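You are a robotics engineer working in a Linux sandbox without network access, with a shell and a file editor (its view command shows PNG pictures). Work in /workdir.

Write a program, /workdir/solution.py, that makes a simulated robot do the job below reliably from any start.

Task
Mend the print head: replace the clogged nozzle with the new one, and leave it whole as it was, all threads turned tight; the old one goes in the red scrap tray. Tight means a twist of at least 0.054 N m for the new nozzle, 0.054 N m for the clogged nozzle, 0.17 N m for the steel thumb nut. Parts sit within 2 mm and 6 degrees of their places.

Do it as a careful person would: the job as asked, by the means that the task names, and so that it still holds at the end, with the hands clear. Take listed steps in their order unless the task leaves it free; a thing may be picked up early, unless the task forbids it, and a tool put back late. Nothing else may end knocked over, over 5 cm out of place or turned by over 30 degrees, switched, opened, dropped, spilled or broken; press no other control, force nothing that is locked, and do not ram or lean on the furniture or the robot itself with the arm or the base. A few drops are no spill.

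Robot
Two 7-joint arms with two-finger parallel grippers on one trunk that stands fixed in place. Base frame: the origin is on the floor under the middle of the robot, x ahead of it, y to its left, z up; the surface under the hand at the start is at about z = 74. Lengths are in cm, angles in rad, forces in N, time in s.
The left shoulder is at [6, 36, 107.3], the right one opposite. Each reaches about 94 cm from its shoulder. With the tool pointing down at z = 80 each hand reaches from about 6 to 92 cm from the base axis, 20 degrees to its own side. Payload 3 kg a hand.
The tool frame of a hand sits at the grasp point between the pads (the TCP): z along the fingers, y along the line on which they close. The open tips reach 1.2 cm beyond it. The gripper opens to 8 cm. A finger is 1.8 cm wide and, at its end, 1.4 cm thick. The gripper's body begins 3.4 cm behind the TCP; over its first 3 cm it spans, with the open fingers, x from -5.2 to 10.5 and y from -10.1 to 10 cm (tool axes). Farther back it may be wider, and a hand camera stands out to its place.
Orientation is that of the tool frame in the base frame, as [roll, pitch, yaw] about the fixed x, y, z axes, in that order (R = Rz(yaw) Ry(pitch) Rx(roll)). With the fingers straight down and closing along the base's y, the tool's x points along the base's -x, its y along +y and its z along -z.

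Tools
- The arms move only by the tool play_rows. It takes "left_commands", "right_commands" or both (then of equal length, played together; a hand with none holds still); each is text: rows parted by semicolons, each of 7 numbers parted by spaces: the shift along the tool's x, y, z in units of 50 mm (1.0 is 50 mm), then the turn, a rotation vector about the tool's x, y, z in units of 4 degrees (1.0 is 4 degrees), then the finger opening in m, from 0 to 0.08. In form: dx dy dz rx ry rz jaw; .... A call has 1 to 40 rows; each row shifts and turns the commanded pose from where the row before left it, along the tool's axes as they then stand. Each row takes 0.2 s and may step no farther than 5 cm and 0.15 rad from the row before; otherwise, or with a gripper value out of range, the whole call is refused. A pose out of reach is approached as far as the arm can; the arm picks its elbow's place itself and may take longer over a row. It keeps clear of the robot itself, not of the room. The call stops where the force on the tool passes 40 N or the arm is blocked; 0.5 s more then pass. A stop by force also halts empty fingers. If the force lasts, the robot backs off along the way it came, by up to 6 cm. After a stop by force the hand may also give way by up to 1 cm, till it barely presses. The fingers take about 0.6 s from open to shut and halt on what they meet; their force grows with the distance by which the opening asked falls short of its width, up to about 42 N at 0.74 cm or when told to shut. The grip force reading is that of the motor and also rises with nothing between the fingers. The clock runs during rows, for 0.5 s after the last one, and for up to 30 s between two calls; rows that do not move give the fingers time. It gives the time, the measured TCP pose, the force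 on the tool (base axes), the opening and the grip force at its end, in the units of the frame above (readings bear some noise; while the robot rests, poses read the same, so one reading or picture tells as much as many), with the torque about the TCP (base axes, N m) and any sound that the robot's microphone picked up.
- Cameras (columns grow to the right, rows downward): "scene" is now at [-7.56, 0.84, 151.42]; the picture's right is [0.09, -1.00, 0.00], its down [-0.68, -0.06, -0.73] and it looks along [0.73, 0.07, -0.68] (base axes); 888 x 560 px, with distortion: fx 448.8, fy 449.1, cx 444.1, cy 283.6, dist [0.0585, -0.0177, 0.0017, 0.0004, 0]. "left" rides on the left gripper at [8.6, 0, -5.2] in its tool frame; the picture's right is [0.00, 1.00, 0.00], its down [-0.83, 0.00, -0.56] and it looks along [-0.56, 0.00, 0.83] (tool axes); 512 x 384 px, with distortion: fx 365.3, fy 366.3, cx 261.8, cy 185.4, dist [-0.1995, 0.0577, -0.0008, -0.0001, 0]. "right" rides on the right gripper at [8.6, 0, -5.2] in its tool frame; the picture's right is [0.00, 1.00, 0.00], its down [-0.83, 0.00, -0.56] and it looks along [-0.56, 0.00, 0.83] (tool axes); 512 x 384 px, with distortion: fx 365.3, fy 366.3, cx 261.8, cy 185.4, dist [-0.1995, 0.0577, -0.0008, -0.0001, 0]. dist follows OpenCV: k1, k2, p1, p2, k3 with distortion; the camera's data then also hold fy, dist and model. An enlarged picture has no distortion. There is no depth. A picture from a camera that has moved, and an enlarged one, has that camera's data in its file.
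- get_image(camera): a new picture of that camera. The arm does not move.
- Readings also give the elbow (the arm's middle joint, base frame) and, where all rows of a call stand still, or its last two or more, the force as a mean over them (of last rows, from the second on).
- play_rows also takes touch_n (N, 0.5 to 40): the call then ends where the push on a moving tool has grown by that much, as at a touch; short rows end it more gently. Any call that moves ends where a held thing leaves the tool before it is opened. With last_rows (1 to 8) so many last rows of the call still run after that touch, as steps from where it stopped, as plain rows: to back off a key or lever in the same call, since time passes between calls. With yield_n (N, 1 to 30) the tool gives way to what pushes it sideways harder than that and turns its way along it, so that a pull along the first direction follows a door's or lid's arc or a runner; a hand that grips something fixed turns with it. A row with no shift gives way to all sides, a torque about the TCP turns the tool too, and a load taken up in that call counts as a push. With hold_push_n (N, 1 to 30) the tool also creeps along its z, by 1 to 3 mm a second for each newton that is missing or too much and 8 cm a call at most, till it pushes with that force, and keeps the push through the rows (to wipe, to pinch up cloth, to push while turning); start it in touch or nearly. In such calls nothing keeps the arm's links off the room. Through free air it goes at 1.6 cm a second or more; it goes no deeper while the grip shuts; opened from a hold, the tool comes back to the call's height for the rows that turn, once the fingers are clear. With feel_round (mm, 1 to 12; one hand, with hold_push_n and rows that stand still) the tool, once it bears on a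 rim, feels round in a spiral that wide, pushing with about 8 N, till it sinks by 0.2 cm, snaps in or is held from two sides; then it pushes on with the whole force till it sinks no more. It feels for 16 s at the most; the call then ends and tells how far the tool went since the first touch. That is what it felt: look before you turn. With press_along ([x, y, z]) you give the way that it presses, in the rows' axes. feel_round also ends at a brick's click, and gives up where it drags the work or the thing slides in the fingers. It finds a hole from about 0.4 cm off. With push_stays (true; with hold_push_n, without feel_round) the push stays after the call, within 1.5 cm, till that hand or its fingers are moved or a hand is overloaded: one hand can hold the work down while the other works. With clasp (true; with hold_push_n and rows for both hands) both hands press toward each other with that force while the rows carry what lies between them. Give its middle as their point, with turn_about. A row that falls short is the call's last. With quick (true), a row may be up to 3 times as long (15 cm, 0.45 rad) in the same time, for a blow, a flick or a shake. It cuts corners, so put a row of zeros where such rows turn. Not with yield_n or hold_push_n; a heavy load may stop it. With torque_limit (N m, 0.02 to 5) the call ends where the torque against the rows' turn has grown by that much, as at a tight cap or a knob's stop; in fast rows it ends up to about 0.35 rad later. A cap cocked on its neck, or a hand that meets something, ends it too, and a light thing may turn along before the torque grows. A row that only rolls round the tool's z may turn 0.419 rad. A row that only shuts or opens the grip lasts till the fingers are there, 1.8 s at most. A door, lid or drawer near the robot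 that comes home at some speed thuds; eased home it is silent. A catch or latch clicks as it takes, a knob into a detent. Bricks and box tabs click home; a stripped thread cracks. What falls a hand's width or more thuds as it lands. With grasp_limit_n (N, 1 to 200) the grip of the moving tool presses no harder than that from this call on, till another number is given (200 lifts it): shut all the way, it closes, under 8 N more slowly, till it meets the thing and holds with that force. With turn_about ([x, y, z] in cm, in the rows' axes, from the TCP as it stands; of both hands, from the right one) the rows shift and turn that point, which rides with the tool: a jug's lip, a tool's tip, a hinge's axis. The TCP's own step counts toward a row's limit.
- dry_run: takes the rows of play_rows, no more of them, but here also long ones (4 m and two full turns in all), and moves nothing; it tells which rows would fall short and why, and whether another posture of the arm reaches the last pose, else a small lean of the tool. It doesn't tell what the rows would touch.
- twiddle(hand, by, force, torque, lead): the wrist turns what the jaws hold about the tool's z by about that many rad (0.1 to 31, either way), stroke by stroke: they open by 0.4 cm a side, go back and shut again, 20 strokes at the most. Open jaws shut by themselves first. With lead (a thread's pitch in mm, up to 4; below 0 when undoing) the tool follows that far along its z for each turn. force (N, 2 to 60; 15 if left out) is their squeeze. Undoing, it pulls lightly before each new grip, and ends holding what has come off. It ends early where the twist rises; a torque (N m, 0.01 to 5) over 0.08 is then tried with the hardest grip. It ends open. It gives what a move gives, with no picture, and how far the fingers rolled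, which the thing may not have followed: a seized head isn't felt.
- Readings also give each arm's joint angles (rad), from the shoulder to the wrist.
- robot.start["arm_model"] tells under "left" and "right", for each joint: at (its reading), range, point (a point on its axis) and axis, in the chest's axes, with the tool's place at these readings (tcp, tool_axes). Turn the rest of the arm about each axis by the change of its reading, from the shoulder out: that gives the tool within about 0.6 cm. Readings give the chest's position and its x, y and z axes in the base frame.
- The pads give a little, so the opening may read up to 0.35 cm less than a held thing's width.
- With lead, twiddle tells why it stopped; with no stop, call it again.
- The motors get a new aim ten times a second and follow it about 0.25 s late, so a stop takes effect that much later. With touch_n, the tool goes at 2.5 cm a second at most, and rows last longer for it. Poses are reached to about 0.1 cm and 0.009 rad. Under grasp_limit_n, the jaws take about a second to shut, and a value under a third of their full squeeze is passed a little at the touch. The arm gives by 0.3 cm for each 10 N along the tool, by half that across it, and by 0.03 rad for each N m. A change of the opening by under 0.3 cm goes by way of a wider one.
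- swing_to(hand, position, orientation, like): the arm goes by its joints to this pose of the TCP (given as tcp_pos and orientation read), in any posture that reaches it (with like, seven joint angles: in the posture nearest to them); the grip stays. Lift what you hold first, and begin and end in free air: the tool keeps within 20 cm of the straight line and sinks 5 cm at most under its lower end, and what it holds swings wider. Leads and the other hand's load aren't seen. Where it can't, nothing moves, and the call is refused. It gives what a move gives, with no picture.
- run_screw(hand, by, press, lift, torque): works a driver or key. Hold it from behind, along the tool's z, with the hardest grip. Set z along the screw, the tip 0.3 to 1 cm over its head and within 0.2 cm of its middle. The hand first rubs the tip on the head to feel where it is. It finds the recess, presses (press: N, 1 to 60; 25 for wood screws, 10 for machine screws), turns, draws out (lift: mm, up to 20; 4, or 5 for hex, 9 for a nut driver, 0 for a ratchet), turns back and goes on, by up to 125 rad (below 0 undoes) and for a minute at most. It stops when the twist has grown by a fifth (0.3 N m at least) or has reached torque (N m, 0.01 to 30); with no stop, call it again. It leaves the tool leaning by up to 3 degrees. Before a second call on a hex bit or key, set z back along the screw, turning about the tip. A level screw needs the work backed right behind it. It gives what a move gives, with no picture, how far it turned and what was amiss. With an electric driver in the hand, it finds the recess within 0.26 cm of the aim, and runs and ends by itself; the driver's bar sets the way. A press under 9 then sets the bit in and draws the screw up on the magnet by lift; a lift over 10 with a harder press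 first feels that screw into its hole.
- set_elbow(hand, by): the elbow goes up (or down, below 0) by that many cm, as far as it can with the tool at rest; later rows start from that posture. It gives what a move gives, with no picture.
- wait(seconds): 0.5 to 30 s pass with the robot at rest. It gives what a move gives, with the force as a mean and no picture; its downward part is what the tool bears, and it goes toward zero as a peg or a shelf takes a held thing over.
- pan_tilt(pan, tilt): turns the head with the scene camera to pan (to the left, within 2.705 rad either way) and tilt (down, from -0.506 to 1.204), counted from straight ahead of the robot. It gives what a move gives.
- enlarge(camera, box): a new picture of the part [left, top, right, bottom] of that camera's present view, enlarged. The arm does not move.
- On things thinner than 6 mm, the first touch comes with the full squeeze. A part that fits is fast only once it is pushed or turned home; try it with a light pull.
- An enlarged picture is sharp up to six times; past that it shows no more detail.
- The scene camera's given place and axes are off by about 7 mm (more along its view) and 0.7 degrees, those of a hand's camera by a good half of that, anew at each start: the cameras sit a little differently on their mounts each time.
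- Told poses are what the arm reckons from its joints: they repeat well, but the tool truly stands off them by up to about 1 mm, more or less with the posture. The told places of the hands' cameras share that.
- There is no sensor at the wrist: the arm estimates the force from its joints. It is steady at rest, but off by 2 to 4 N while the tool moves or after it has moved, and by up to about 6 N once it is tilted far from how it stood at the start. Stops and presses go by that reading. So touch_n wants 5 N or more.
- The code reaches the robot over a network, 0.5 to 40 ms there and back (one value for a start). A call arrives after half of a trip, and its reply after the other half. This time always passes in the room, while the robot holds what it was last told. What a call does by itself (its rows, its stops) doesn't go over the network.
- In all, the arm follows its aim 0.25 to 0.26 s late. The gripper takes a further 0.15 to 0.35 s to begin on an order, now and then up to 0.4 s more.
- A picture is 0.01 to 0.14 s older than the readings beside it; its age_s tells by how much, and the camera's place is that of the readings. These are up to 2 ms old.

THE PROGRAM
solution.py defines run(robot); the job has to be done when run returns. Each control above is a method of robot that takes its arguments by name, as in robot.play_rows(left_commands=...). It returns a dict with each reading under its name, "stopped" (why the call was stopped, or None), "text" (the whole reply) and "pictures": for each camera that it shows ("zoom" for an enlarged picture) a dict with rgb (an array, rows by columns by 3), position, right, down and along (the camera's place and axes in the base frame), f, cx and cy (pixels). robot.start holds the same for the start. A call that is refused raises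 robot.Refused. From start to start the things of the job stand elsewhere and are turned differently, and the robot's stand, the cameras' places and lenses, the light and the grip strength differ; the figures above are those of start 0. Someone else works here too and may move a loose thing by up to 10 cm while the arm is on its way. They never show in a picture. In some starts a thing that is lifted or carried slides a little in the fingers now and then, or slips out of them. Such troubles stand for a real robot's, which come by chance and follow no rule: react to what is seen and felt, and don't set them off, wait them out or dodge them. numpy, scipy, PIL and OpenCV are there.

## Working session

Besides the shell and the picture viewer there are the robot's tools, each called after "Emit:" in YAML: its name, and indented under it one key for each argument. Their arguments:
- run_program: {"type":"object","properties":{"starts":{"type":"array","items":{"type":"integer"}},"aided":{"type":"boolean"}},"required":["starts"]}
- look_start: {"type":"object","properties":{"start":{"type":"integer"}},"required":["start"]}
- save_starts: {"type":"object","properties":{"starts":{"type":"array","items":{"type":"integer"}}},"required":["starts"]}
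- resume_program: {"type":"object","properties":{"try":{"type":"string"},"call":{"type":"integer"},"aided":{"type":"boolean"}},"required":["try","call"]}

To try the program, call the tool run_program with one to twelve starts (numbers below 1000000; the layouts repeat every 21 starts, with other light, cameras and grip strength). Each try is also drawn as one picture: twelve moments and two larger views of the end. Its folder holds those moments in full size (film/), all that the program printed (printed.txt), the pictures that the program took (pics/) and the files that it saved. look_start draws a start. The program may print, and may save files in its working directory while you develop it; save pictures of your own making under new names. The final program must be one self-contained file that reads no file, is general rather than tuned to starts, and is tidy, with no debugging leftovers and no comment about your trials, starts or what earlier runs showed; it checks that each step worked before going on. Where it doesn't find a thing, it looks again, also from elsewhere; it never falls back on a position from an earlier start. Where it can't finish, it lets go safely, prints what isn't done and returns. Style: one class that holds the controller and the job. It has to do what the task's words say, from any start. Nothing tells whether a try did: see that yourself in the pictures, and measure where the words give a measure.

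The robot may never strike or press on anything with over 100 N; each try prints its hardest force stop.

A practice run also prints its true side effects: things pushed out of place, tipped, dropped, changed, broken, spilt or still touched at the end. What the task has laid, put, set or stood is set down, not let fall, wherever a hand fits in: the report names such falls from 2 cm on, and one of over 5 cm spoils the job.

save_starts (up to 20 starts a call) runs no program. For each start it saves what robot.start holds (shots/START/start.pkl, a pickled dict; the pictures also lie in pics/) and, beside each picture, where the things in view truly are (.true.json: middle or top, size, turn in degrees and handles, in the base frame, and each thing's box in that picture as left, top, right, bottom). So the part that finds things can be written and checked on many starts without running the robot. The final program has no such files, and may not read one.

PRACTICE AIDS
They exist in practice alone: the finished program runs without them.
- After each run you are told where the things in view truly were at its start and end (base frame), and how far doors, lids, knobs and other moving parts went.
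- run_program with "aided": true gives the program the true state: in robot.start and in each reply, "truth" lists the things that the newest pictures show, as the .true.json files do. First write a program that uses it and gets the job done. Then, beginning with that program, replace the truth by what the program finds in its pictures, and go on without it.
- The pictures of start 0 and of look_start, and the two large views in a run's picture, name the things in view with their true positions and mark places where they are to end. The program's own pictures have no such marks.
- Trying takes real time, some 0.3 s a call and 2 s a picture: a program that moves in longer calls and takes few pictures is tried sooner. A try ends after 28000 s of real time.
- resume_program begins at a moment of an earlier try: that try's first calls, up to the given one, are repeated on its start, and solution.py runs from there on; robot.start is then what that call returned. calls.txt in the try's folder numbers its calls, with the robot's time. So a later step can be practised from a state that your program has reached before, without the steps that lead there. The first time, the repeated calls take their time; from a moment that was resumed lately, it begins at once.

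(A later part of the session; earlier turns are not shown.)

```bash
cd /workdir && ls && wc -l src/* dev/* lab/lib.py && cat src/0_head.py
```

```text
dev
lab
pics
runs
shots
solution.py
src
src_v1
start0
tmp
   592 src/0_head.py
   233 src/1_motion.py
   237 src/2_see.py
   383 src/3_job.py
    90 dev/base.py
    15 dev/build.py
    23 dev/e1.py
    17 dev/e10.py
    27 dev/e11.py
    26 dev/e12.py
    22 dev/e13.py
    36 dev/e2.py
    16 dev/e3.py
    28 dev/e4.py
    36 dev/e5.py
    38 dev/e6.py
    25 dev/e7.py
    14 dev/e8.py
    13 dev/e9.py
    12 dev/ed.py
   108 dev/hook.py
     3 dev/lg.sh
    17 dev/x_cal.py
    34 lab/lib.py
  2045 total
"""Replaces the clogged nozzle of a print head and puts the head together again.

Lengths are in cm, angles in rad. A pose is a pair (position, rotation matrix).
"""
from contextlib import suppress
from functools import lru_cache, partial
from itertools import product
from types import SimpleNamespace as Record

import cv2
import numpy as np
from scipy.ndimage import distance_transform_edt, map_coordinates, median_filter
from scipy.optimize import least_squares
from scipy.spatial.transform import Rotation

DEG = np.pi / 180
UP = np.array([0.0, 0.0, 1.0])
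SIDE = {'left': -1, 'right': 1}
BENCH = 74.0                # rough height of the work surface; a touch refines it
YAWS = np.arange(0, 360, 10) * DEG
ATTEMPTS = 12
CELL = 0.5                  # grid of the chart of obstacles
LIKELY, SURE = 0.25, 0.45   # scores of a search
ANY, STEEL, BLACK, RED, ORANGE, BRASS, BLUE, PURPLE = range(8)


# ---------------------------------------------------------------- geometry

def vec(*values):
    return np.array(values, float)


def turn(rotvec):
    return cv2.Rodrigues(np.asarray(rotvec, float))[0]


def angle_between(a, b):
    return np.linalg.norm(Rotation.from_matrix(a.T @ b).as_rotvec())


def wrap(angle, period=2 * np.pi):
    return (angle + period / 2) % period - period / 2


def heading(direction):
    return np.arctan2(direction[1], direction[0])


def attitude(yaw, pitch=0.0, roll=0.0):
    """Tool axes. At yaw 0 the camera is on the robot's side; a pitch raises it, a roll tips the closing line."""
    return turn(yaw * UP) @ np.diag([-1.0, 1.0, -1.0]) @ turn([roll, 0, 0]) @ turn([0, pitch, 0])


def station_at(position, yaw=0.0, pitch=0.0, roll=0.0):
    """A station is a hand's position and its three angles."""
    return np.r_[position, yaw, pitch, roll]


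def pose_of(station):
    return station[:3].copy(), attitude(*station[3:])


def raised(station, height):
    return station + station_at(height * UP)


def between(start, goal, step, angle_step=0.13):
    """The stations on a straight way, without its start."""
    change = goal - start
    count = int(max(np.linalg.norm(change[:3]) / step, np.abs(change[3:]).sum() / angle_step)) + 1
    return [start + change * (k + 1) / count for k in range(count)]


def to_world(pose, points):
    return points @ pose[1].T + pose[0]


def to_local(pose, points):
    return (points - pose[0]) @ pose[1]


def compose(pose, inner):
    return to_world(pose, inner[0]), pose[1] @ inner[1]


def relative(pose, other):
    return to_local(pose, other[0]), pose[1].T @ other[1]


def cylinder(r, z0, z1, colour=ANY, x=0, y=0, top=None):
    return x, y, 0, 0, r, r if top is None else top, z0, z1, colour


def block(x0, x1, y0, y1, z0, z1, colour=ANY, r=0):
    return (x0 + x1) / 2, (y0 + y1) / 2, (x1 - x0) / 2 - r, (y1 - y0) / 2 - r, r, r, z0, z1, colour


def shape(solids, holes=(), name='', **facts):
    """Solids are upright prisms with rounded corners; holes are flat ones that only add an edge."""
    return Record(name=name, solids=np.array(solids, float), holes=np.array(holes, float).reshape(-1, 9), **facts)


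def distance(solids, points):
    """Signed distance from each point to the nearest of the solids."""
    x, y, half_x, half_y, r0, r1, z0, z1 = solids.T[:8].astype(np.float32)
    px, py, pz = np.moveaxis(points.astype(np.float32)[..., None], -2, 0)
    qx, qy = np.abs(px - x) - half_x, np.abs(py - y) - half_y
    radius = r0 + (r1 - r0) * np.clip((pz - z0) / (z1 - z0 + 1e-6), 0, 1)
    flat = np.hypot(np.maximum(qx, 0), np.maximum(qy, 0)) + np.minimum(np.maximum(qx, qy), 0) - radius
    tall = np.maximum(z0 - pz, pz - z1)
    return (np.hypot(np.maximum(flat, 0), np.maximum(tall, 0)) + np.minimum(np.maximum(flat, tall), 0)).min(-1)


def rim(solid, step, level):
    """Points and tangents round a solid, at a level from 0 (foot) to 1 (top)."""
    x, y, half_x, half_y, r0, r1, z0, z1 = solid[:8]
    points, tangents = [], []
    for k, signs in enumerate(((1, 1), (-1, 1), (-1, -1), (1, -1))):
        corner = vec(x, y) + vec(half_x, half_y) * signs
        arc, side = max(3, int(1.6 * r0 / step)) if r0 else 1, int(2 * (half_x, half_y)[k % 2] / step)
        a = np.r_[k + (np.arange(arc) + 0.5) / arc, np.full(side, k + 1)] * np.pi / 2
        run = np.r_[np.zeros(arc), (np.arange(side) + 0.5) / max(side, 1) * 2 * (half_x, half_y)[k % 2]]
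        along = np.c_[-np.sin(a), np.cos(a)]
        points.append(corner + (r0 + level * (r1 - r0)) * np.c_[np.cos(a), np.sin(a)] + run[:, None] * along)
        tangents.append(along)
    points, tangents = np.vstack(points), np.vstack(tangents)
    return np.c_[points, np.full(len(points), z0 + level * (z1 - z0))], np.c_[tangents, np.zeros(len(points))]


def outline(thing, eye, step):
    """Points and tangents of the edges that a shape may show to an eye, in its own frame."""
    edges = [rim(hole, step / 2, 1) for hole in thing.holes]
    for solid in thing.solids:
        foot, top = rim(solid, step, 0), rim(solid, step, 1)
        edges += [foot, top]
        bearing = wrap(heading((foot[0] - eye).T) - heading(solid[:2] - eye[:2]))
        count = int((solid[7] - solid[6]) / step)
        for k in (bearing.argmin(), bearing.argmax()) if count else ():
            rise = top[0][k] - foot[0][k]
            edges.append((foot[0][k] + np.outer((np.arange(count) + 0.5) / count, rise),
                          np.tile(rise / np.linalg.norm(rise), (count, 1))))
    return [np.vstack(column) for column in zip(*edges)]


def skin(thing, step):
    """Points spread over the faces of a shape, and the colour that each should have."""
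    points, colours = [], []
    for solid in thing.solids:
        count = max(1, int((solid[7] - solid[6]) / step))
        rings = [rim(solid, step, (k + 0.5) / count)[0] for k in range(count)]
        for level in (0, 1):
            edge = rim(solid, step, level)[0]
            rings += [edge.mean(0) + share * (edge - edge.mean(0))[::skip] for share, skip in ((0.8, 1), (0.5, 2))]
        points += rings
        colours += [solid[8]] * sum(map(len, rings))
    points, colours = np.vstack(points), np.array(colours, int)
    round_holes = thing.holes[thing.holes[:, 2] == 0]
    keep = distance(round_holes, points) > 0.05 if len(round_holes) else slice(None)
    return points[keep], colours[keep]


def hidden(bodies, eye, points):
    """Which points lie behind one of the bodies, each a pair (shape, pose), as seen from the eye."""
    sight = eye - points
    sight = sight / np.linalg.norm(sight, axis=1)[:, None]
    depths = np.r_[np.arange(0.06, 0.8, 0.12), np.arange(0.8, 8, 0.3)]
    probes = points[:, None] + sight[:, None] * depths[:, None]
    covered = np.zeros(len(points), bool)
    for thing, pose in bodies:
        covered[~covered] = (distance(thing.solids, to_local(pose, probes[~covered])) < -0.02).any(1)
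    return covered


# ---------------------------------------------------------------- the things

def nozzle(name, colour):
    return shape([cylinder(0.245, 0, 2.18, STEEL), cylinder(0.73, 2.18, 3.09, colour),
                  cylinder(0.36, 3.09, 3.5, colour), cylinder(0.36, 3.5, 4.02, colour, top=0.13)],
                 name=name, colour=colour, size=4.0, seat=vec(0, 0, 4.4), grip=vec(0, 0, 2.63), depth=0.85,
                 width=1.41, opening=2.3, squeeze=20, lead=0.1, turns=4.0, stroke=193 * DEG, teeth=14, wrench=30,
                 entry=2.1, slack=0.9, span=(-50, 70))


OLD = nozzle('clogged nozzle', BLACK)
NEW = nozzle('new nozzle', BRASS)
NUT = shape([cylinder(0.8, 0, 0.85, STEEL), cylinder(1.18, 0.85, 1.9, STEEL)],
            [cylinder(0.28, 1.9, 1.9), cylinder(0.28, 0, 0)],
            name='thumb nut', colour=STEEL, size=2.6, seat=vec(0, -5, 6.6), grip=vec(0, 0, 1.38), depth=0.55,
            width=2.3, opening=3.1, squeeze=20, lead=0.08, turns=6.25, stroke=101 * DEG, teeth=16, wrench=40,
            entry=1.0, slack=0.25, span=(-25, 50))
COVER = shape([cylinder(1.3, 0, 2.3, BLUE)], [cylinder(0.5, 2.3, 2.3), cylinder(1.0, 0, 0)],
              name='heater cover', colour=BLUE, size=3.0, seat=vec(0, 0, 5.5), grip=vec(0, 0, 1.4), depth=0.6,
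              width=2.55, opening=3.6, squeeze=15, lead=0, turns=0, entry=2.9, slack=0.2, span=(-25, 50))
DUCT = shape([cylinder(2.09, 0, 2, ORANGE), block(-0.8, 0.8, -5.8, 4.3, 0, 0.4, ORANGE),
              block(1.5, 2.97, -0.86, 0.86, 0, 1.37, ORANGE)],
             [cylinder(0.87, 2, 2), cylinder(0.32, 0.4, 0.4, y=-5), cylinder(0.43, 0.4, 0.4, y=3.5),
              cylinder(1.6, 0, 0)],
             name='cooling duct', colour=ORANGE, size=10.0, seat=vec(0, 0, 6.2), grip=vec(0.45, 0, 1.4), depth=0.6,
             width=5.03, opening=6.5, squeeze=20, lead=0, turns=0, entry=2.2, slack=0.2, span=(-40, 80))
TRAY = shape([block(-4.3, 4.3, -5.3, 5.3, 0, 0.4, RED, r=1)]
             + [block(x - 0.15, x + 0.15, -4.9, 4.9, 0, 2.5, RED) for x in (-4.15, 4.15)]
             + [block(-3.9, 3.9, y - 0.15, y + 0.15, 0, 2.5, RED) for y in (-5.15, 5.15)],
             name='scrap tray', colour=RED, size=11.0, grip=vec(0, 0, 1.3))
FRAME = shape([block(-3.96, 5.36, -6.16, 6.16, 0, 0.6, PURPLE, r=0.2), block(-2.2, 2.2, -5.8, 4.28, 2.5, 2.75, STEEL),
               block(2.28, 4.17, -1.75, 1.75, 0.6, 4), block(-1.67, 1.67, 2.82, 4.18, 2.75, 6.13, BLACK, r=0.15),
               cylinder(0.33, 6.2, 6.95, STEEL, y=3.5), cylinder(0.78, 2.8, 6.2, BLACK, y=-5),
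               cylinder(0.24, 6.2, 7.3, STEEL, y=-5), cylinder(1.38, 3, 5.1, RED), cylinder(1.25, 5.3, 5.5, STEEL),
               cylinder(1, 5.5, 6.5, BRASS), block(-1.9, 4.2, 2.18, 2.88, 0.6, 2, PURPLE),
               block(-1.9, 4.2, -2.88, -2.18, 0.6, 2, PURPLE)],
              [cylinder(0.29, 6.5, 6.5)], name='print head')
THINGS = {thing.name: thing for thing in (OLD, NEW, NUT, COVER, DUCT, TRAY)}


def assembly(parts):
    """The print head with these parts in their seats."""
    def seated(rows, part):
        return rows + np.r_[part.seat[:2], 0, 0, 0, 0, part.seat[2], part.seat[2], 0]
    return shape(np.vstack([FRAME.solids] + [seated(part.solids, part) for part in parts]),
                 np.vstack([FRAME.holes] + [seated(part.holes, part) for part in parts]),
                 name=FRAME.name, colour=ORANGE, size=13.0, grip=vec(0, 0, 7.3))


@lru_cache(maxsize=None)
def gripper(opening):
    """The hand in its tool frame."""
    solids = [block(-1.9, 1.9, -10.1, 10.1, -4.4, -3.4), block(-3.1, 3.1, -10.1, 10.1, -11.3, -4.4),
              block(-5.2, -2.8, -2.2, 2.2, -8.2, -4.4), block(7.6, 10.5, -1.5, 1.5, -8.3, -5.1),
              cylinder(4.6, -17, -11.3), cylinder(6, -26, -17)]
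    for side in (-1, 1):
        for inner, outer, z0, z1 in ((0, 1.4, -0.6, 1.2), (0.2, 2, -1.4, -0.6), (0.5, 2.7, -3.4, -1.4)):
            solids.append(block(-0.95, 0.95, *sorted(side * (opening / 2 + vec(inner, outer))), z0, z1))
    return shape(solids)


def wire(thing, step):
    """Points along the foot, waist and top of each solid."""
    return np.vstack([rim(solid, max(step, solid[2:5].max() / 8), level)[0]
                      for solid in thing.solids for level in (0, 0.5, 1)])


def stances(thing):
    """The ways a thing may rest, upright first; for each a list of (height of its grip point, rotation)."""
    spins = [turn(a * DEG * UP) for a in range(0, 180 if thing is TRAY else 360, 10)]
    is_round = thing.size < 5
    ways = [[(thing.grip[2], spin) for spin in (spins[:1] if is_round else spins)]]
    if thing in (NUT, COVER, DUCT):
        ways.append([(thing.solids[:, 7].max() - level, spin @ turn([0, np.pi, 0])) for level, spin in ways[0]])
    if is_round:
        ways.append([(thing.solids[:, 4].max(), spin @ turn([0, np.pi / 2, 0])) for spin in spins])
    return ways


def spun(thing, pose, rotvec):
    """The pose after a turn about the thing's grip point."""
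    pivot, spin = to_world(pose, thing.grip), turn(rotvec)
    return pivot + spin @ (pose[0] - pivot), spin @ pose[1]


def grip_yaws(part, pose):
    """The yaws of a hand whose fingers close across the part."""
    if part is DUCT:
        return heading(pose[1][:, 0]) + vec(90, -90) * DEG
    return YAWS if abs(pose[1][2, 2]) > 0.98 else heading(pose[1][:, 2]) + vec(0, 180) * DEG


def squared(part, pose):
    """A part's pose in the tool frame once the pads have centred it and turned it parallel to them."""
    across = pose[1][:, 0] if part is DUCT else np.cross(pose[1][:, 2], np.cross([0, 1, 0], pose[1][:, 2]))
    position, axes = spun(part, pose, np.cross(across, [0, np.sign(across[1]), 0]) / np.linalg.norm(across))
    return position - to_world((position, axes), part.grip) * [0, 1, 0], axes


def upright_pitch(axis):
    """The hand's pitch at which a part stands upright, given the part's axis in the tool frame."""
    return np.arctan2(axis[0], -axis[2])


# ---------------------------------------------------------------- pictures

def make_view(picture, tool=np.eye(3), fix=np.zeros(6)):
    """A pinhole picture; fix is the camera's error of place and turn, in the axes of tool."""
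    rgb = np.asarray(picture['rgb'])
    axes = np.array([picture['right'], picture['down'], picture['along']], float).T
    view = Record(rgb=rgb, tone=cv2.GaussianBlur(np.sqrt(rgb.astype(np.float32)), (0, 0), 1), tool=tool,
                  told=(vec(*picture['position']), axes), f=picture['f'], centre=vec(picture['cx'], picture['cy']),
                  blockers=[])
    return corrected(view, fix)


def corrected(view, fix):
    view.pose = view.told[0] + view.tool @ fix[:3], turn(view.tool @ fix[3:]) @ view.told[1]
    return view


def behind(view, bodies):
    """The same view, with these bodies also in the way."""
    return Record(**dict(vars(view), blockers=view.blockers + bodies))


def project(view, points):
    local = to_local(view.pose, points)
    return view.centre + view.f * local[..., :2] / np.maximum(local[..., 2:], 0.5)


def on_plane(view, pixels, z):
    """Where the rays of these pixels meet the level z."""
    flat = (np.asarray(pixels, float) - view.centre) / view.f
    rays = np.concatenate([flat, np.ones_like(flat[..., :1])], -1) @ view.pose[1].T
    return view.pose[0] + rays * (z - view.pose[0][2]) / np.minimum(rays[..., 2:], -0.02)


def pixels_per_cm(view, point):
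    return view.f / max(to_local(view.pose, point)[2], 3)


def palette(view):
    """One mask for each colour, after a white balance on the grey bench."""
    if not hasattr(view, 'masks'):
        rgb = cv2.GaussianBlur(view.rgb.astype(np.float32), (0, 0), 1)
        some = rgb[::4, ::4].reshape(-1, 3)
        grey = some[(some.min(1) > 0.72 * some.max(1)) & (some.max(1) > 70) & (some.max(1) < 250)]
        white = np.median(grey, 0) if len(grey) > 200 else np.full(3, 150)
        hue, sat, val = cv2.split(cv2.cvtColor(rgb / np.float32(white), cv2.COLOR_RGB2HSV))
        view.hsv = hue, sat, val
        view.masks = np.array([val >= 0, (sat < 0.3) & (val > 0.35), val < 0.55,
                               ((hue > 345) | (hue < 8)) & (sat > 0.4), (hue > 12) & (hue < 31) & (sat > 0.4),
                               (hue > 31) & (hue < 58) & (sat > 0.4), (hue > 195) & (hue < 240) & (sat > 0.5),
                               (hue > 255) & (hue < 325) & (sat > 0.17)])
    return view.masks


def visible_edges(view, thing, pose, step):
    points, tangents = outline(thing, to_local(pose, view.pose[0]), step)
    keep = ~hidden([(thing, pose)] + view.blockers, view.pose[0], to_world(pose, points))
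    return points[keep], tangents[keep]


def edge_normals(view, pose, points, tangents):
    pixels = project(view, to_world(pose, points))
    along = project(view, to_world(pose, points + 0.01 * tangents)) - pixels
    along /= np.linalg.norm(along, axis=1)[:, None] + 1e-9
    return pixels, along[:, ::-1] * [-1, 1]


def search(view, thing, poses, radius):
    """Slides each of the poses over the picture by up to radius; gives the best (score, pose)."""
    middle = vec(0, 0, thing.solids[:, 7].max() / 2)
    scale = pixels_per_cm(view, to_world(poses[0], middle))
    shrink = min(1.0, 50 / thing.size / scale)
    reach = int(radius * scale * shrink) + 1
    half = reach + int(thing.size * scale * shrink) + 4
    origin = project(view, to_world(poses[0], middle)) * shrink - half
    warp = np.array([[shrink, 0, -origin[0]], [0, shrink, -origin[1]]])

    def window(image):
        soft = cv2.GaussianBlur(image.astype(np.float32), (0, 0), 0.5 / shrink)
        return cv2.warpAffine(soft, warp, (2 * half + 1,) * 2)

    tone, inside = window(view.tone), cv2.erode(window(np.ones(view.rgb.shape[:2])), np.ones((3, 3))) > 0.99
    gx, gy = (cv2.Sobel(tone, -1, *order) / 4 for order in ((1, 0), (0, 1)))
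    field = ((gx + 1j * gy) ** 2).sum(-1) * inside
    field /= np.abs(field) + 0.15
    masks = np.array([window(mask) if (thing.solids[:, 8] == colour).any() else 0 * tone[..., 0]
                      for colour, mask in enumerate(palette(view))])
    shifts = np.arange(-reach, reach + 1)
    faces, colours = skin(thing, thing.size / 10)
    faces, colours = faces[colours != ANY], colours[colours != ANY]

    def grid(pixels):
        u, v = np.clip(np.round(pixels * shrink - origin).astype(int), reach, 2 * half - reach).T
        return v[:, None, None] + shifts[:, None], u[:, None, None] + shifts

    best = 0.0, poses[0]
    for pose in poses:
        points, tangents = visible_edges(view, thing, pose, thing.size / 20)
        shown = ~hidden([(thing, pose)] + view.blockers, view.pose[0], to_world(pose, faces))
        if len(points) < 12 or shown.sum() < 4:
            continue
        pixels, normals = edge_normals(view, pose, points, tangents)
        edge = (field[grid(pixels)] * ((normals @ [1, -1j]) ** 2)[:, None, None]).real.mean(0)
        tint = masks[(colours[shown, None, None],) + grid(project(view, to_world(pose, faces[shown])))].mean(0)
        score = np.maximum(edge, 0) * tint
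        row, column = np.unravel_index(score.argmax(), score.shape)
        if score[row, column] > best[0]:
            centre = to_world(pose, middle)
            moved = on_plane(view, project(view, centre) + shifts[[column, row]] / shrink, centre[2])
            best = float(score[row, column]), (pose[0] + moved - centre, pose[1])
    return best


def match_edges(view, thing, pose, reach):
    """Pairs the shape's visible edge points with the picture's edges within reach of them."""
    points, tangents = visible_edges(view, thing, pose, min(thing.size / 30, 0.2))
    pixels, normals = edge_normals(view, pose, points, tangents)
    scale = pixels_per_cm(view, pose[0])
    span = max(3, int(reach * scale))
    steps = np.arange(-span - 1, span + 2)
    lines = pixels[:, None] + normals[:, None] * steps[:, None]
    inside = ((lines > 1) & (lines < vec(*view.rgb.shape[1::-1]) - 2)).all((1, 2))
    points, pixels, normals, lines = points[inside], pixels[inside], normals[inside], lines[inside]
    if len(points) < 12:
        return None
    profile = sum(cv2.remap(view.tone, np.float32(lines + aside * normals[:, None, ::-1] * [1, -1]), None,
                            cv2.INTER_LINEAR) for aside in (-2, 0, 2)) / 3
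    slope, steps = np.linalg.norm(profile[:, 2:] - profile[:, :-2], axis=-1), steps[1:-1]
    peak = np.pad((slope[:, 1:-1] >= slope[:, 2:]) & (slope[:, 1:-1] >= slope[:, :-2]), ((0, 0), (1, 1)))
    merit = peak * np.minimum(slope, 2.5) * np.exp(-(steps / span) ** 2)
    k = np.clip(merit.argmax(1), 1, len(steps) - 2)
    before, at, after = (slope[np.arange(len(k)), k + offset] for offset in (-1, 0, 1))
    offset = steps[k] + np.clip(0.5 * (before - after) / np.minimum(before - 2 * at + after, -1e-6), -0.5, 0.5)
    strength = at * (merit.max(1) > 0)
    return Record(view=view, points=points, pixels=pixels + normals * offset[:, None], normals=normals, scale=scale,
                  weight=np.clip(strength - 0.15, 0, 1), strong=strength > 0.3)


def misfit(pairs, pose):
    """How far each edge point is from its edge in the picture, in cm."""
    return ((project(pairs.view, to_world(pose, pairs.points)) - pairs.pixels) * pairs.normals).sum(1) / pairs.scale


def softened(gaps):
    """Errors with less weight on the large ones, which mostly come from wrong pairs."""
    return np.sign(gaps) * np.sqrt(np.log1p(gaps ** 2))


def fit(views, thing, pose, freedom, axes=np.eye(3), reaches=(0.25, 0.12, 0.06, 0.06)):
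    """Pulls a pose onto the pictures' edges; gives (share of the edges that agree, pose).

    freedom is the likely error along and about the given axes; 0 holds that direction fixed.
    """
    freedom = np.array(freedom, float)
    free = freedom > 0

    def moved(values):
        change = np.zeros(6)
        change[free] = values * freedom[free]
        position, turned = spun(thing, pose, axes @ change[3:])
        return position + axes @ change[:3], turned

    values = np.zeros(free.sum())
    for reach in reaches:
        found = [pairs for pairs in (match_edges(view, thing, moved(values), reach) for view in views) if pairs]
        if not found:
            return 0.0, pose

        def errors(trial):
            gaps = np.concatenate([pairs.weight * misfit(pairs, moved(trial)) for pairs in found]) / (reach / 4)
            return np.r_[softened(gaps) * reach / 0.2, trial]
        values = least_squares(errors, values, max_nfev=12).x
    agree = np.concatenate([pairs.strong & (np.abs(misfit(pairs, moved(values))) < 0.04 + 1 / pairs.scale)
                            for pairs in found])
    return agree.mean(), moved(values)


def adjust(views, thing, poses, rough, height_error):
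    """Finds a hand camera's error and the pose of an upright thing together, from its pose in each view."""
    def place(values):
        return rough[0] + values[6:9], turn(values[9] * UP) @ rough[1]

    values, likely = np.zeros(10), vec(0.5, 0.5, 0.5, 0.005, 0.005, 0.005, 9, 9, height_error, 1) / 8
    for reach in (0.1, 0.12, 0.06, 0.06):
        found = [pairs for pairs in map(partial(match_edges, reach=reach), views, [thing] * len(views), poses) if pairs]

        def errors(trial):
            for view in views:
                corrected(view, trial[:6])
            gaps = np.concatenate([pairs.weight * misfit(pairs, place(trial)) for pairs in found]) / 0.02
            return np.r_[softened(gaps), trial / likely]
        values = least_squares(errors, values, x_scale='jac').x
        errors(values)
        poses = [place(values)] * len(views)
    return values[:6], place(values)


def best_stance(views, part, rough):
    """Tries each way that a part may rest near a rough pose; gives (share of the edges that agree, pose)."""
    centre, floor = to_world(rough, part.grip), to_world(rough, wire(part, 0.3))[:, 2].min()
    results = []
    for ways, view in product(stances(part), views):
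        pixel = project(view, centre)
        pose = search(view, part, [(on_plane(view, pixel, floor + height) - spin @ part.grip, spin)
                                   for height, spin in ways], 1.5)[1]
        ends = [pose, spun(part, pose, np.pi * UP)] if part in (NUT, COVER) and len(ways) > 1 else [pose]
        results += [fit(views, part, pose, (0.3, 0.3, 0, 0, 0, 0.1 * (len(ways) > 1)), reaches=(0.4, 0.2, 0.1, 0.06))
                    for pose in ends]
    results.sort(key=lambda result: -result[0])
    for _, pose in results[:3] if results[0][0] < 0.75 else ():
        share, pose = fit(views, part, pose, (0.3, 0.3, 0.3, 0.15, 0.15, 0.15), reaches=(0.5, 0.4, 0.25, 0.12, 0.06))
        results.append((share - 0.1, pose))
    return max(results, key=lambda result: result[0])


def roughness(view):
    soft = cv2.GaussianBlur(view.tone, (0, 0), 1)
    return np.sqrt(sum((cv2.Sobel(soft, -1, *order) / 4) ** 2 for order in ((1, 0), (0, 1))).sum(-1))


def plain_bench(view):
    palette(view)
    _, sat, val = view.hsv
    plain = (sat < 0.16) & (val > 0.5) & (roughness(view) < 0.45)
    return cv2.morphologyEx(plain.astype(np.uint8), cv2.MORPH_OPEN, np.ones((3, 3)))


def silhouettes(view, bodies, margin):
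    mask = np.zeros(view.rgb.shape[:2], np.uint8)
    for thing, pose in bodies:
        thickness = max(1, int(2 * margin * pixels_per_cm(view, pose[0])))
        for solid in thing.solids:
            corners = to_world(pose, np.vstack([rim(solid, 1, level)[0] for level in (0, 1)]))
            if to_local(view.pose, corners)[:, 2].min() > 1:
                hull = cv2.convexHull(np.int32(project(view, corners)))
                cv2.polylines(cv2.fillConvexPoly(mask, hull, 1), [hull], True, 1, thickness)
    return mask


def sample(view, mask, points, outside):
    pixels = np.float32(project(view, points)).reshape(-1, points.shape[-2], 2)
    return cv2.remap(mask, pixels, None, cv2.INTER_NEAREST, borderValue=outside).reshape(points.shape[:-1]) > 0


def skyline(view, known, place):
    """The pixels of bare bench round a place, and a function for the greatest height that the outlines allow.

    Dark things are taken to rise straight from their foot, and sheets of paper to lean back.
    """
    eye, plain = view.pose[0], plain_bench(view)
    tape = cv2.dilate(np.uint8(palette(view)[BRASS]), np.ones((9, 9)))
    _, labels, stats, _ = cv2.connectedComponentsWithStats(plain | tape | silhouettes(view, known, 0.9), None, 4)
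    large = stats[:, 4] > 150 * pixels_per_cm(view, place) ** 2
    clear = np.uint8(large[labels] & (labels > 0))
    clear = cv2.morphologyEx(cv2.dilate(clear, np.ones((5, 5))), cv2.MORPH_CLOSE, np.ones((7, 7)))
    bearings, ranges = np.arange(-70, 70, 0.25) * DEG, np.arange(35, 140, 0.4)
    ground = np.r_[eye[:2], place[2]] + ranges[:, None] * np.c_[np.cos(bearings), np.sin(bearings), 0 * bearings][:, None]
    free = sample(view, clear, ground, 0)
    pale = sample(view, np.uint8((view.hsv[1] < 0.2) & (view.hsv[2] > 0.8)), ground, 0)

    def last(marks):
        return np.maximum.accumulate(np.where(marks, ranges, 0), 1)

    def bound(marks):
        beyond = np.minimum.accumulate(np.where(marks, ranges, 1e4)[:, ::-1], 1)[:, ::-1]
        return (eye[2] - place[2]) * (1 - ranges / beyond)

    front = last(free)
    pale &= ranges - front > 0.5
    walls = median_filter(bound(free | pale) * (last(pale) <= front), (7, 1))
    heights = np.minimum(bound(free), np.maximum(walls, 2.2 * (ranges - front)))
    heights *= (front > 0) & ~sample(view, clear, ground, 1)

    def height_at(points):
        x, y, _ = np.moveaxis(points - eye, -1, 0)
        index = [np.interp(values, axis, np.arange(len(axis)))
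                 for values, axis in ((np.arctan2(y, x), bearings), (np.hypot(x, y), ranges))]
        return map_coordinates(heights, index, order=0)

    return plain & clear, height_at


def seeds(view, thing, z):
    """Pixels at which the thing may be: patches of its colour, or for bare steel, grey patches that aren't plain."""
    mask = palette(view)[thing.colour].astype(np.uint8)
    if thing.colour == STEEL:
        mask &= roughness(view) > 0.45
        mask &= cv2.erode(np.uint8((view.hsv[1] < 0.35) & (view.hsv[2] > 0.3)), np.ones((7, 7)))
        mask &= 1 - silhouettes(view, view.blockers, 0.2)
        mask = cv2.morphologyEx(mask, cv2.MORPH_CLOSE, np.ones((5, 5)))
    elif thing.colour == BLACK:
        mask = np.uint8((view.hsv[2] < 0.45) & (view.hsv[1] > 0.25) & (wrap(view.hsv[0] - 25, 360) ** 2 < 25 ** 2))
    count, labels, stats, centres = cv2.connectedComponentsWithStats(mask)
    found = []
    for k in range(1, count):
        size = thing.size * pixels_per_cm(view, on_plane(view, centres[k], z))
        if not 0.015 < stats[k, 4] / size ** 2 < 6:
            continue
        if stats[k, 2:4].max() < 1.4 * size:
            found.append(centres[k])
            continue
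        pixels = np.argwhere(labels == k)[:, ::-1]
        cells = (pixels // (0.6 * size)) @ [1, 1000]
        found += [pixels[cells == cell].mean(0) for cell in np.unique(cells) if (cells == cell).sum() > 0.02 * size ** 2]
    return found


def knurl(view, part, pose):
    """The light and dark of the teeth on the side of a part that faces the camera, by their bearing."""
    solid = part.solids[1]
    bearings = np.round(heading(view.pose[0] - pose[0]) / (10 * DEG)) * 10 * DEG + np.arange(-50, 51) * DEG
    ring = solid[4] * np.c_[np.cos(bearings), np.sin(bearings), 0 * bearings]
    points = pose[0] + ring + (solid[6] + np.linspace(0.2, 0.8, 12)[:, None, None] * (solid[7] - solid[6])) * UP
    shade = cv2.remap(view.tone, np.float32(project(view, points)), None, cv2.INTER_LINEAR).mean((0, 2))
    return (shade * np.hanning(len(shade))) @ np.exp(1j * part.teeth * bearings) / len(shade)
```

```bash
cd /workdir && cat src/1_motion.py
```

```text
class Repair:
    """The controller of both arms, what it knows of the bench, and the job."""

    def __init__(self, robot):
        self.robot, self.now = robot, robot.start
        self.lenses = {name: make_view(picture) for name, picture in robot.start['pictures'].items()}
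        self.mounts = {hand: relative(self.tool(hand), self.lenses[hand].pose) for hand in SIDE}
        self.fixes = {name: np.zeros(6) for name in self.lenses}
        self.aim = {hand: self.tool(hand) for hand in SIDE}
        self.jaw = {hand: min(self.width(hand), 8.0) for hand in SIDE}
        self.hand = None                        # the hand that is at work
        self.main = None                        # the hand that turns the threads
        self.calibrated = set()
        self.head = vec(0, 0, BENCH), np.eye(3)
        self.mounted = [OLD, COVER, DUCT, NUT]
        self.lies = {}                          # name: pose of each loose thing
        self.missing = {}                       # name: where a thing that has to be looked for was last
        self.held = None                        # the part in the hand and its pose in the tool frame
        self.misses = []                        # attitudes in which the hand failed to take the present part
        self.felt = np.zeros(3)                 # how far a thread's axis is felt to be from where it was seen
        self.chart = None                       # free bench and heights of unknown things

    # ------------------------------------------------------------ moving

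    def tool(self, hand=None):
        hand = hand or self.hand
        return (vec(*self.now[hand + '_tcp_pos']),
                Rotation.from_euler('xyz', self.now[hand + '_orientation']).as_matrix())

    def width(self, hand=None):
        return self.now[(hand or self.hand) + '_gripper_width']

    def shoulder(self, hand):
        return vec(*self.now['chest position']) + vec(6, -36 * SIDE[hand], 0)

    def unwound(self, hand, position, yaw):
        """The yaw within half a turn of the middle of the wrist's range, and how far from it."""
        middle = heading(position - self.shoulder(hand)) + 50 * DEG * SIDE[hand]
        return middle + wrap(yaw - middle), abs(wrap(yaw - middle))

    def station(self):
        position, axes = self.aim[self.hand]
        yaw = self.unwound(self.hand, position, heading(axes[:, 1]) - np.pi / 2)[0]
        return station_at(position, yaw, np.arctan2(axes[2, 0], -axes[2, 2]), -np.arcsin(axes[2, 1]))

    def spare_reach(self, hand, station):
        position, axes = pose_of(station)
        arm = (position - 20.7 * axes[:, 2] - self.shoulder(hand)) @ axes
        return 71.9 - np.hypot(arm[2], np.hypot(*arm[:2]) - 8.8)

    def reachable(self, station):
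        """The pose of a station, leaning a little toward the shoulder where the arm would be stretched."""
        position, axes = pose_of(station)
        lean = np.clip((0.6 - self.spare_reach(self.hand, station)) / 20, 0, 3 * DEG)
        return position, turn(-lean * turn(heading(position - self.shoulder(self.hand)) * UP)[:, 1]) @ axes

    def play(self, stations, jaws=None, **options):
        """Goes through the stations, with one row for each unless that is too long; tells whether it got to the end."""
        rows = []
        for station, jaw in zip(stations, np.broadcast_to(self.jaw[self.hand] if jaws is None else jaws, len(stations))):
            start, goal = self.aim[self.hand], self.reachable(station)
            shift, spin = relative(start, goal)
            spin = Rotation.from_matrix(spin).as_rotvec()
            count = int(max(np.linalg.norm(shift) / 4.9,
                            np.linalg.norm(spin) / (0.415 if np.hypot(*spin[:2]) < 1e-6 else 0.148))) + 1
            for k in range(count):
                numbers = np.r_[shift @ turn(spin * k / count) / count / 5, spin / count / (4 * DEG), jaw / 100]
                rows.append(' '.join('%.5f' % number for number in numbers.round(5) + 0.0))
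            self.aim[self.hand], self.jaw[self.hand] = goal, jaw
        for first in range(0, len(rows), 40):
            self.now = self.robot.play_rows(**{self.hand + '_commands': ';'.join(rows[first:first + 40])}, **options)
            stopped = self.now['stopped']
            if stopped:
                self.aim[self.hand] = self.tool()
            if self.dropped() or stopped:
                return False
        return True

    def dropped(self):
        """Notices that the part has slipped out of the fingers."""
        if not self.held or self.width() > self.held.part.width - 0.3:
            return False
        self.now = self.robot.wait(seconds=1.5)
        if self.width() > 0.3:
            return False
        self.missing[self.held.part.name] = to_world(self.load_pose(), self.held.part.grip)
        self.held = None
        return True

    def load_pose(self):
        return compose(self.tool(), self.held.pose)

    def glide(self, goal, step=3.0, **options):
        return self.play(between(self.station(), goal, step), **options)

    def believe_reading(self, gain=0.8):
        """Moves the aim toward the reading, so that the next row makes up for the arm's lag."""
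        aim, (position, axes) = self.aim[self.hand], self.tool()
        spin = Rotation.from_matrix(aim[1].T @ axes).as_rotvec()
        self.aim[self.hand] = aim[0] + gain * (position - aim[0]), aim[1] @ turn(gain * spin)

    def settle(self, goal, within=0.06):
        for _ in range(2):
            position, axes = self.tool()
            if np.linalg.norm(position - goal[:3]) < within and angle_between(axes, self.reachable(goal)[1]) < within / 6:
                break
            self.believe_reading()
            self.glide(goal)

    def lower(self, goal, touch, beyond=0.0):
        """Goes down to the goal and a little beyond, or till a touch; gives the height above the goal."""
        for _ in range(3):
            before, held = self.tool()[0][2], self.held
            arrived = self.glide(raised(goal, -beyond), 0.25 if beyond else 0.5, touch_n=touch)
            left = self.tool()[0][2] - goal[2]
            if arrived or left < 0.15 or before - self.tool()[0][2] < 0.1 or self.held is not held:
                break
        return left

    def set_jaw(self, opening, force=None):
        self.play([self.station()], opening, **({'grasp_limit_n': force} if force else {}))

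    def take_over(self, hand):
        """Puts this hand to work, after the other has gone out of the way."""
        if self.hand not in (None, hand):
            self.rest()
        self.hand = hand

    def rest(self):
        self.travel(station_at(self.shoulder(self.hand) + vec(32, -4 * SIDE[self.hand], 3)))

    # ------------------------------------------------------------ keeping clear

    def bodies(self, without=None):
        head = [(assembly([part for part in self.mounted if part is not without]), self.head)] if self.chart else []
        return head + [(THINGS[name], pose) for name, pose in self.lies.items() if THINGS[name] is not without]

    def obstacles(self, opening, without=None, load=False):
        hand, bodies = gripper(round(opening, 1)), self.bodies(without)
        points = wire(hand, 0.5)
        if load and self.held:
            points = np.vstack([points, to_world(self.held.pose, wire(self.held.part, 0.5))])
        cloud = np.vstack([to_world(pose, wire(thing, 0.3)) for thing, pose in bodies] or [0 * UP])
        return Record(hand=hand, points=points, bodies=bodies, cloud=cloud)

    def room(self, station, obstacles):
        """The gaps from the hand to the known things, to the bench, and to what the chart holds."""
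        pose = pose_of(station)
        points = to_world(pose, obstacles.points)
        low = points[points[:, 2] < self.head[0][2] + 11]
        gaps = [3.0]
        if len(low):
            near = obstacles.cloud[np.linalg.norm(obstacles.cloud - pose[0], axis=1) < 14]
            gaps += [distance(obstacles.hand.solids, to_local(pose, near)).min(initial=3)]
            gaps += [distance(thing.solids, to_local(place, low)).min() for thing, place in obstacles.bodies]
        return min(gaps), points[:, 2].min() - self.head[0][2], self.charted_gap(points).min()

    def choose(self, options, obstacles):
        """The best of (cost, hand, station, extra) once the want of room and reach is added to the cost."""
        best, least = None, 30
        for cost, hand, station, extra in sorted(options, key=lambda option: option[0]):
            if cost >= least:
                break
            station[3], twist = self.unwound(hand, station[:3], station[3])
            spare = self.spare_reach(hand, station)
            cost += 0.3 * max(0, 1.5 - spare) + 3 * max(0, twist - 2.3)
            if spare < -0.4 or twist > 155 * DEG or cost >= least:
                continue
            known, bench, charted = self.room(station, obstacles)
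            cost += 5 * max(0, 0.9 - known) ** 2 + 40 * max(0, 0.15 - bench) + 2 * max(0, 1.3 - charted) ** 2
            if cost < least:
                best, least = Record(hand=hand, station=station, extra=extra, cost=cost, gap=min(known, bench)), cost
        return best

    def travel(self, goal):
        """Goes to a station by the lowest way that is clear, turning the hand where there is room for it."""
        start, obstacles = self.station(), self.obstacles(self.width(), load=True)

        def gap(station):
            known, bench, charted = self.room(station, obstacles)
            return min(known, bench + 0.5, charted, self.spare_reach(self.hand, station) + 1.5, 1.5)

        routes = [[goal]]
        for back in (0, 6, 14):
            for height in (0, 3, 7, 13):
                level = max(start[2], goal[2], min(max(start[2], goal[2]), self.head[0][2] + 16) + height)
                ends = [np.r_[end[:2], level, end[3:]] for end in (start, goal)]
                hub = min(ends, key=lambda end: np.linalg.norm(end[:2] - self.shoulder(self.hand)[:2]))[:3]
                hub = hub + back * turn(heading(self.shoulder(self.hand) - hub) * UP)[:, 0]
                routes.append([ends[0], np.r_[hub, start[3:]], np.r_[hub, goal[3:]], ends[1], goal])
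        wanted, best = min(gap(start), gap(goal)) - 0.1, (-np.inf, None)
        for route in routes:
            legs = [(a, b) for a, b in zip([start] + route, route) if np.abs(a - b).max() > 1e-6]
            worst = min((gap(station) for leg in legs for station in between(*leg, 1.5, 0.15)), default=np.inf)
            if worst > best[0] + 0.05:
                best = worst, legs
            if worst >= wanted:
                break
        way = [station for leg in best[1] for station in between(*leg, 2.0 if self.held else 4.0)]
        if way and not self.play(way):
            return False
        self.settle(goal, 0.15)
        return True

    def charted_gap(self, points):
        """The distance from each point to the space that unknown things may fill; below 0 inside it."""
        if self.chart is None:
            return np.full(len(points), 3.0)
        return map_coordinates(self.chart.field, ((points - self.chart.corner) / CELL).T, order=1, cval=3.0)

    def draw_chart(self, view):
        """Marks the free bench and the space that the things on it may fill, as the head camera sees them."""
        known = [(assembly(self.mounted), self.head)] + [(THINGS[name], pose) for name, pose in self.lies.items()]
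        bare, height_at = skyline(view, known, self.head[0])
        corner = self.head[0] - vec(44, 48, 1)
        cells = corner + CELL * np.moveaxis(np.mgrid[:int(88 / CELL), :int(96 / CELL), :1][..., 0], 0, -1)
        heights = height_at(cells)[..., None]
        filled = (np.arange(-1, 32, CELL) < heights) & (heights > 0)
        field = np.where(filled, 0.5 - distance_transform_edt(filled), distance_transform_edt(~filled) - 0.5) * CELL
        self.chart = Record(view=view, bare=bare, corner=corner, field=np.float16(np.minimum(field, 3)).astype(np.float32))

    def levels(self, thing, view, pixel):
        """The heights of the faces that could bear the thing if it is seen at this pixel."""
        levels = [self.head[0][2]]
        for body, pose in self.bodies(thing) if hasattr(thing, 'width') else ():
            for solid in body.solids[(body.solids[:, 2:4] + body.solids[:, 4:5]).min(1) > 0.7]:
                level = pose[0][2] + solid[7]
                spot = to_local(pose, on_plane(view, pixel, level + 1.2))
                if distance(solid[None], spot - 1.2 * UP) < 0.8 and distance(body.solids, spot - 0.7 * UP) > 0:
                    levels.append(level)
        return levels
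```

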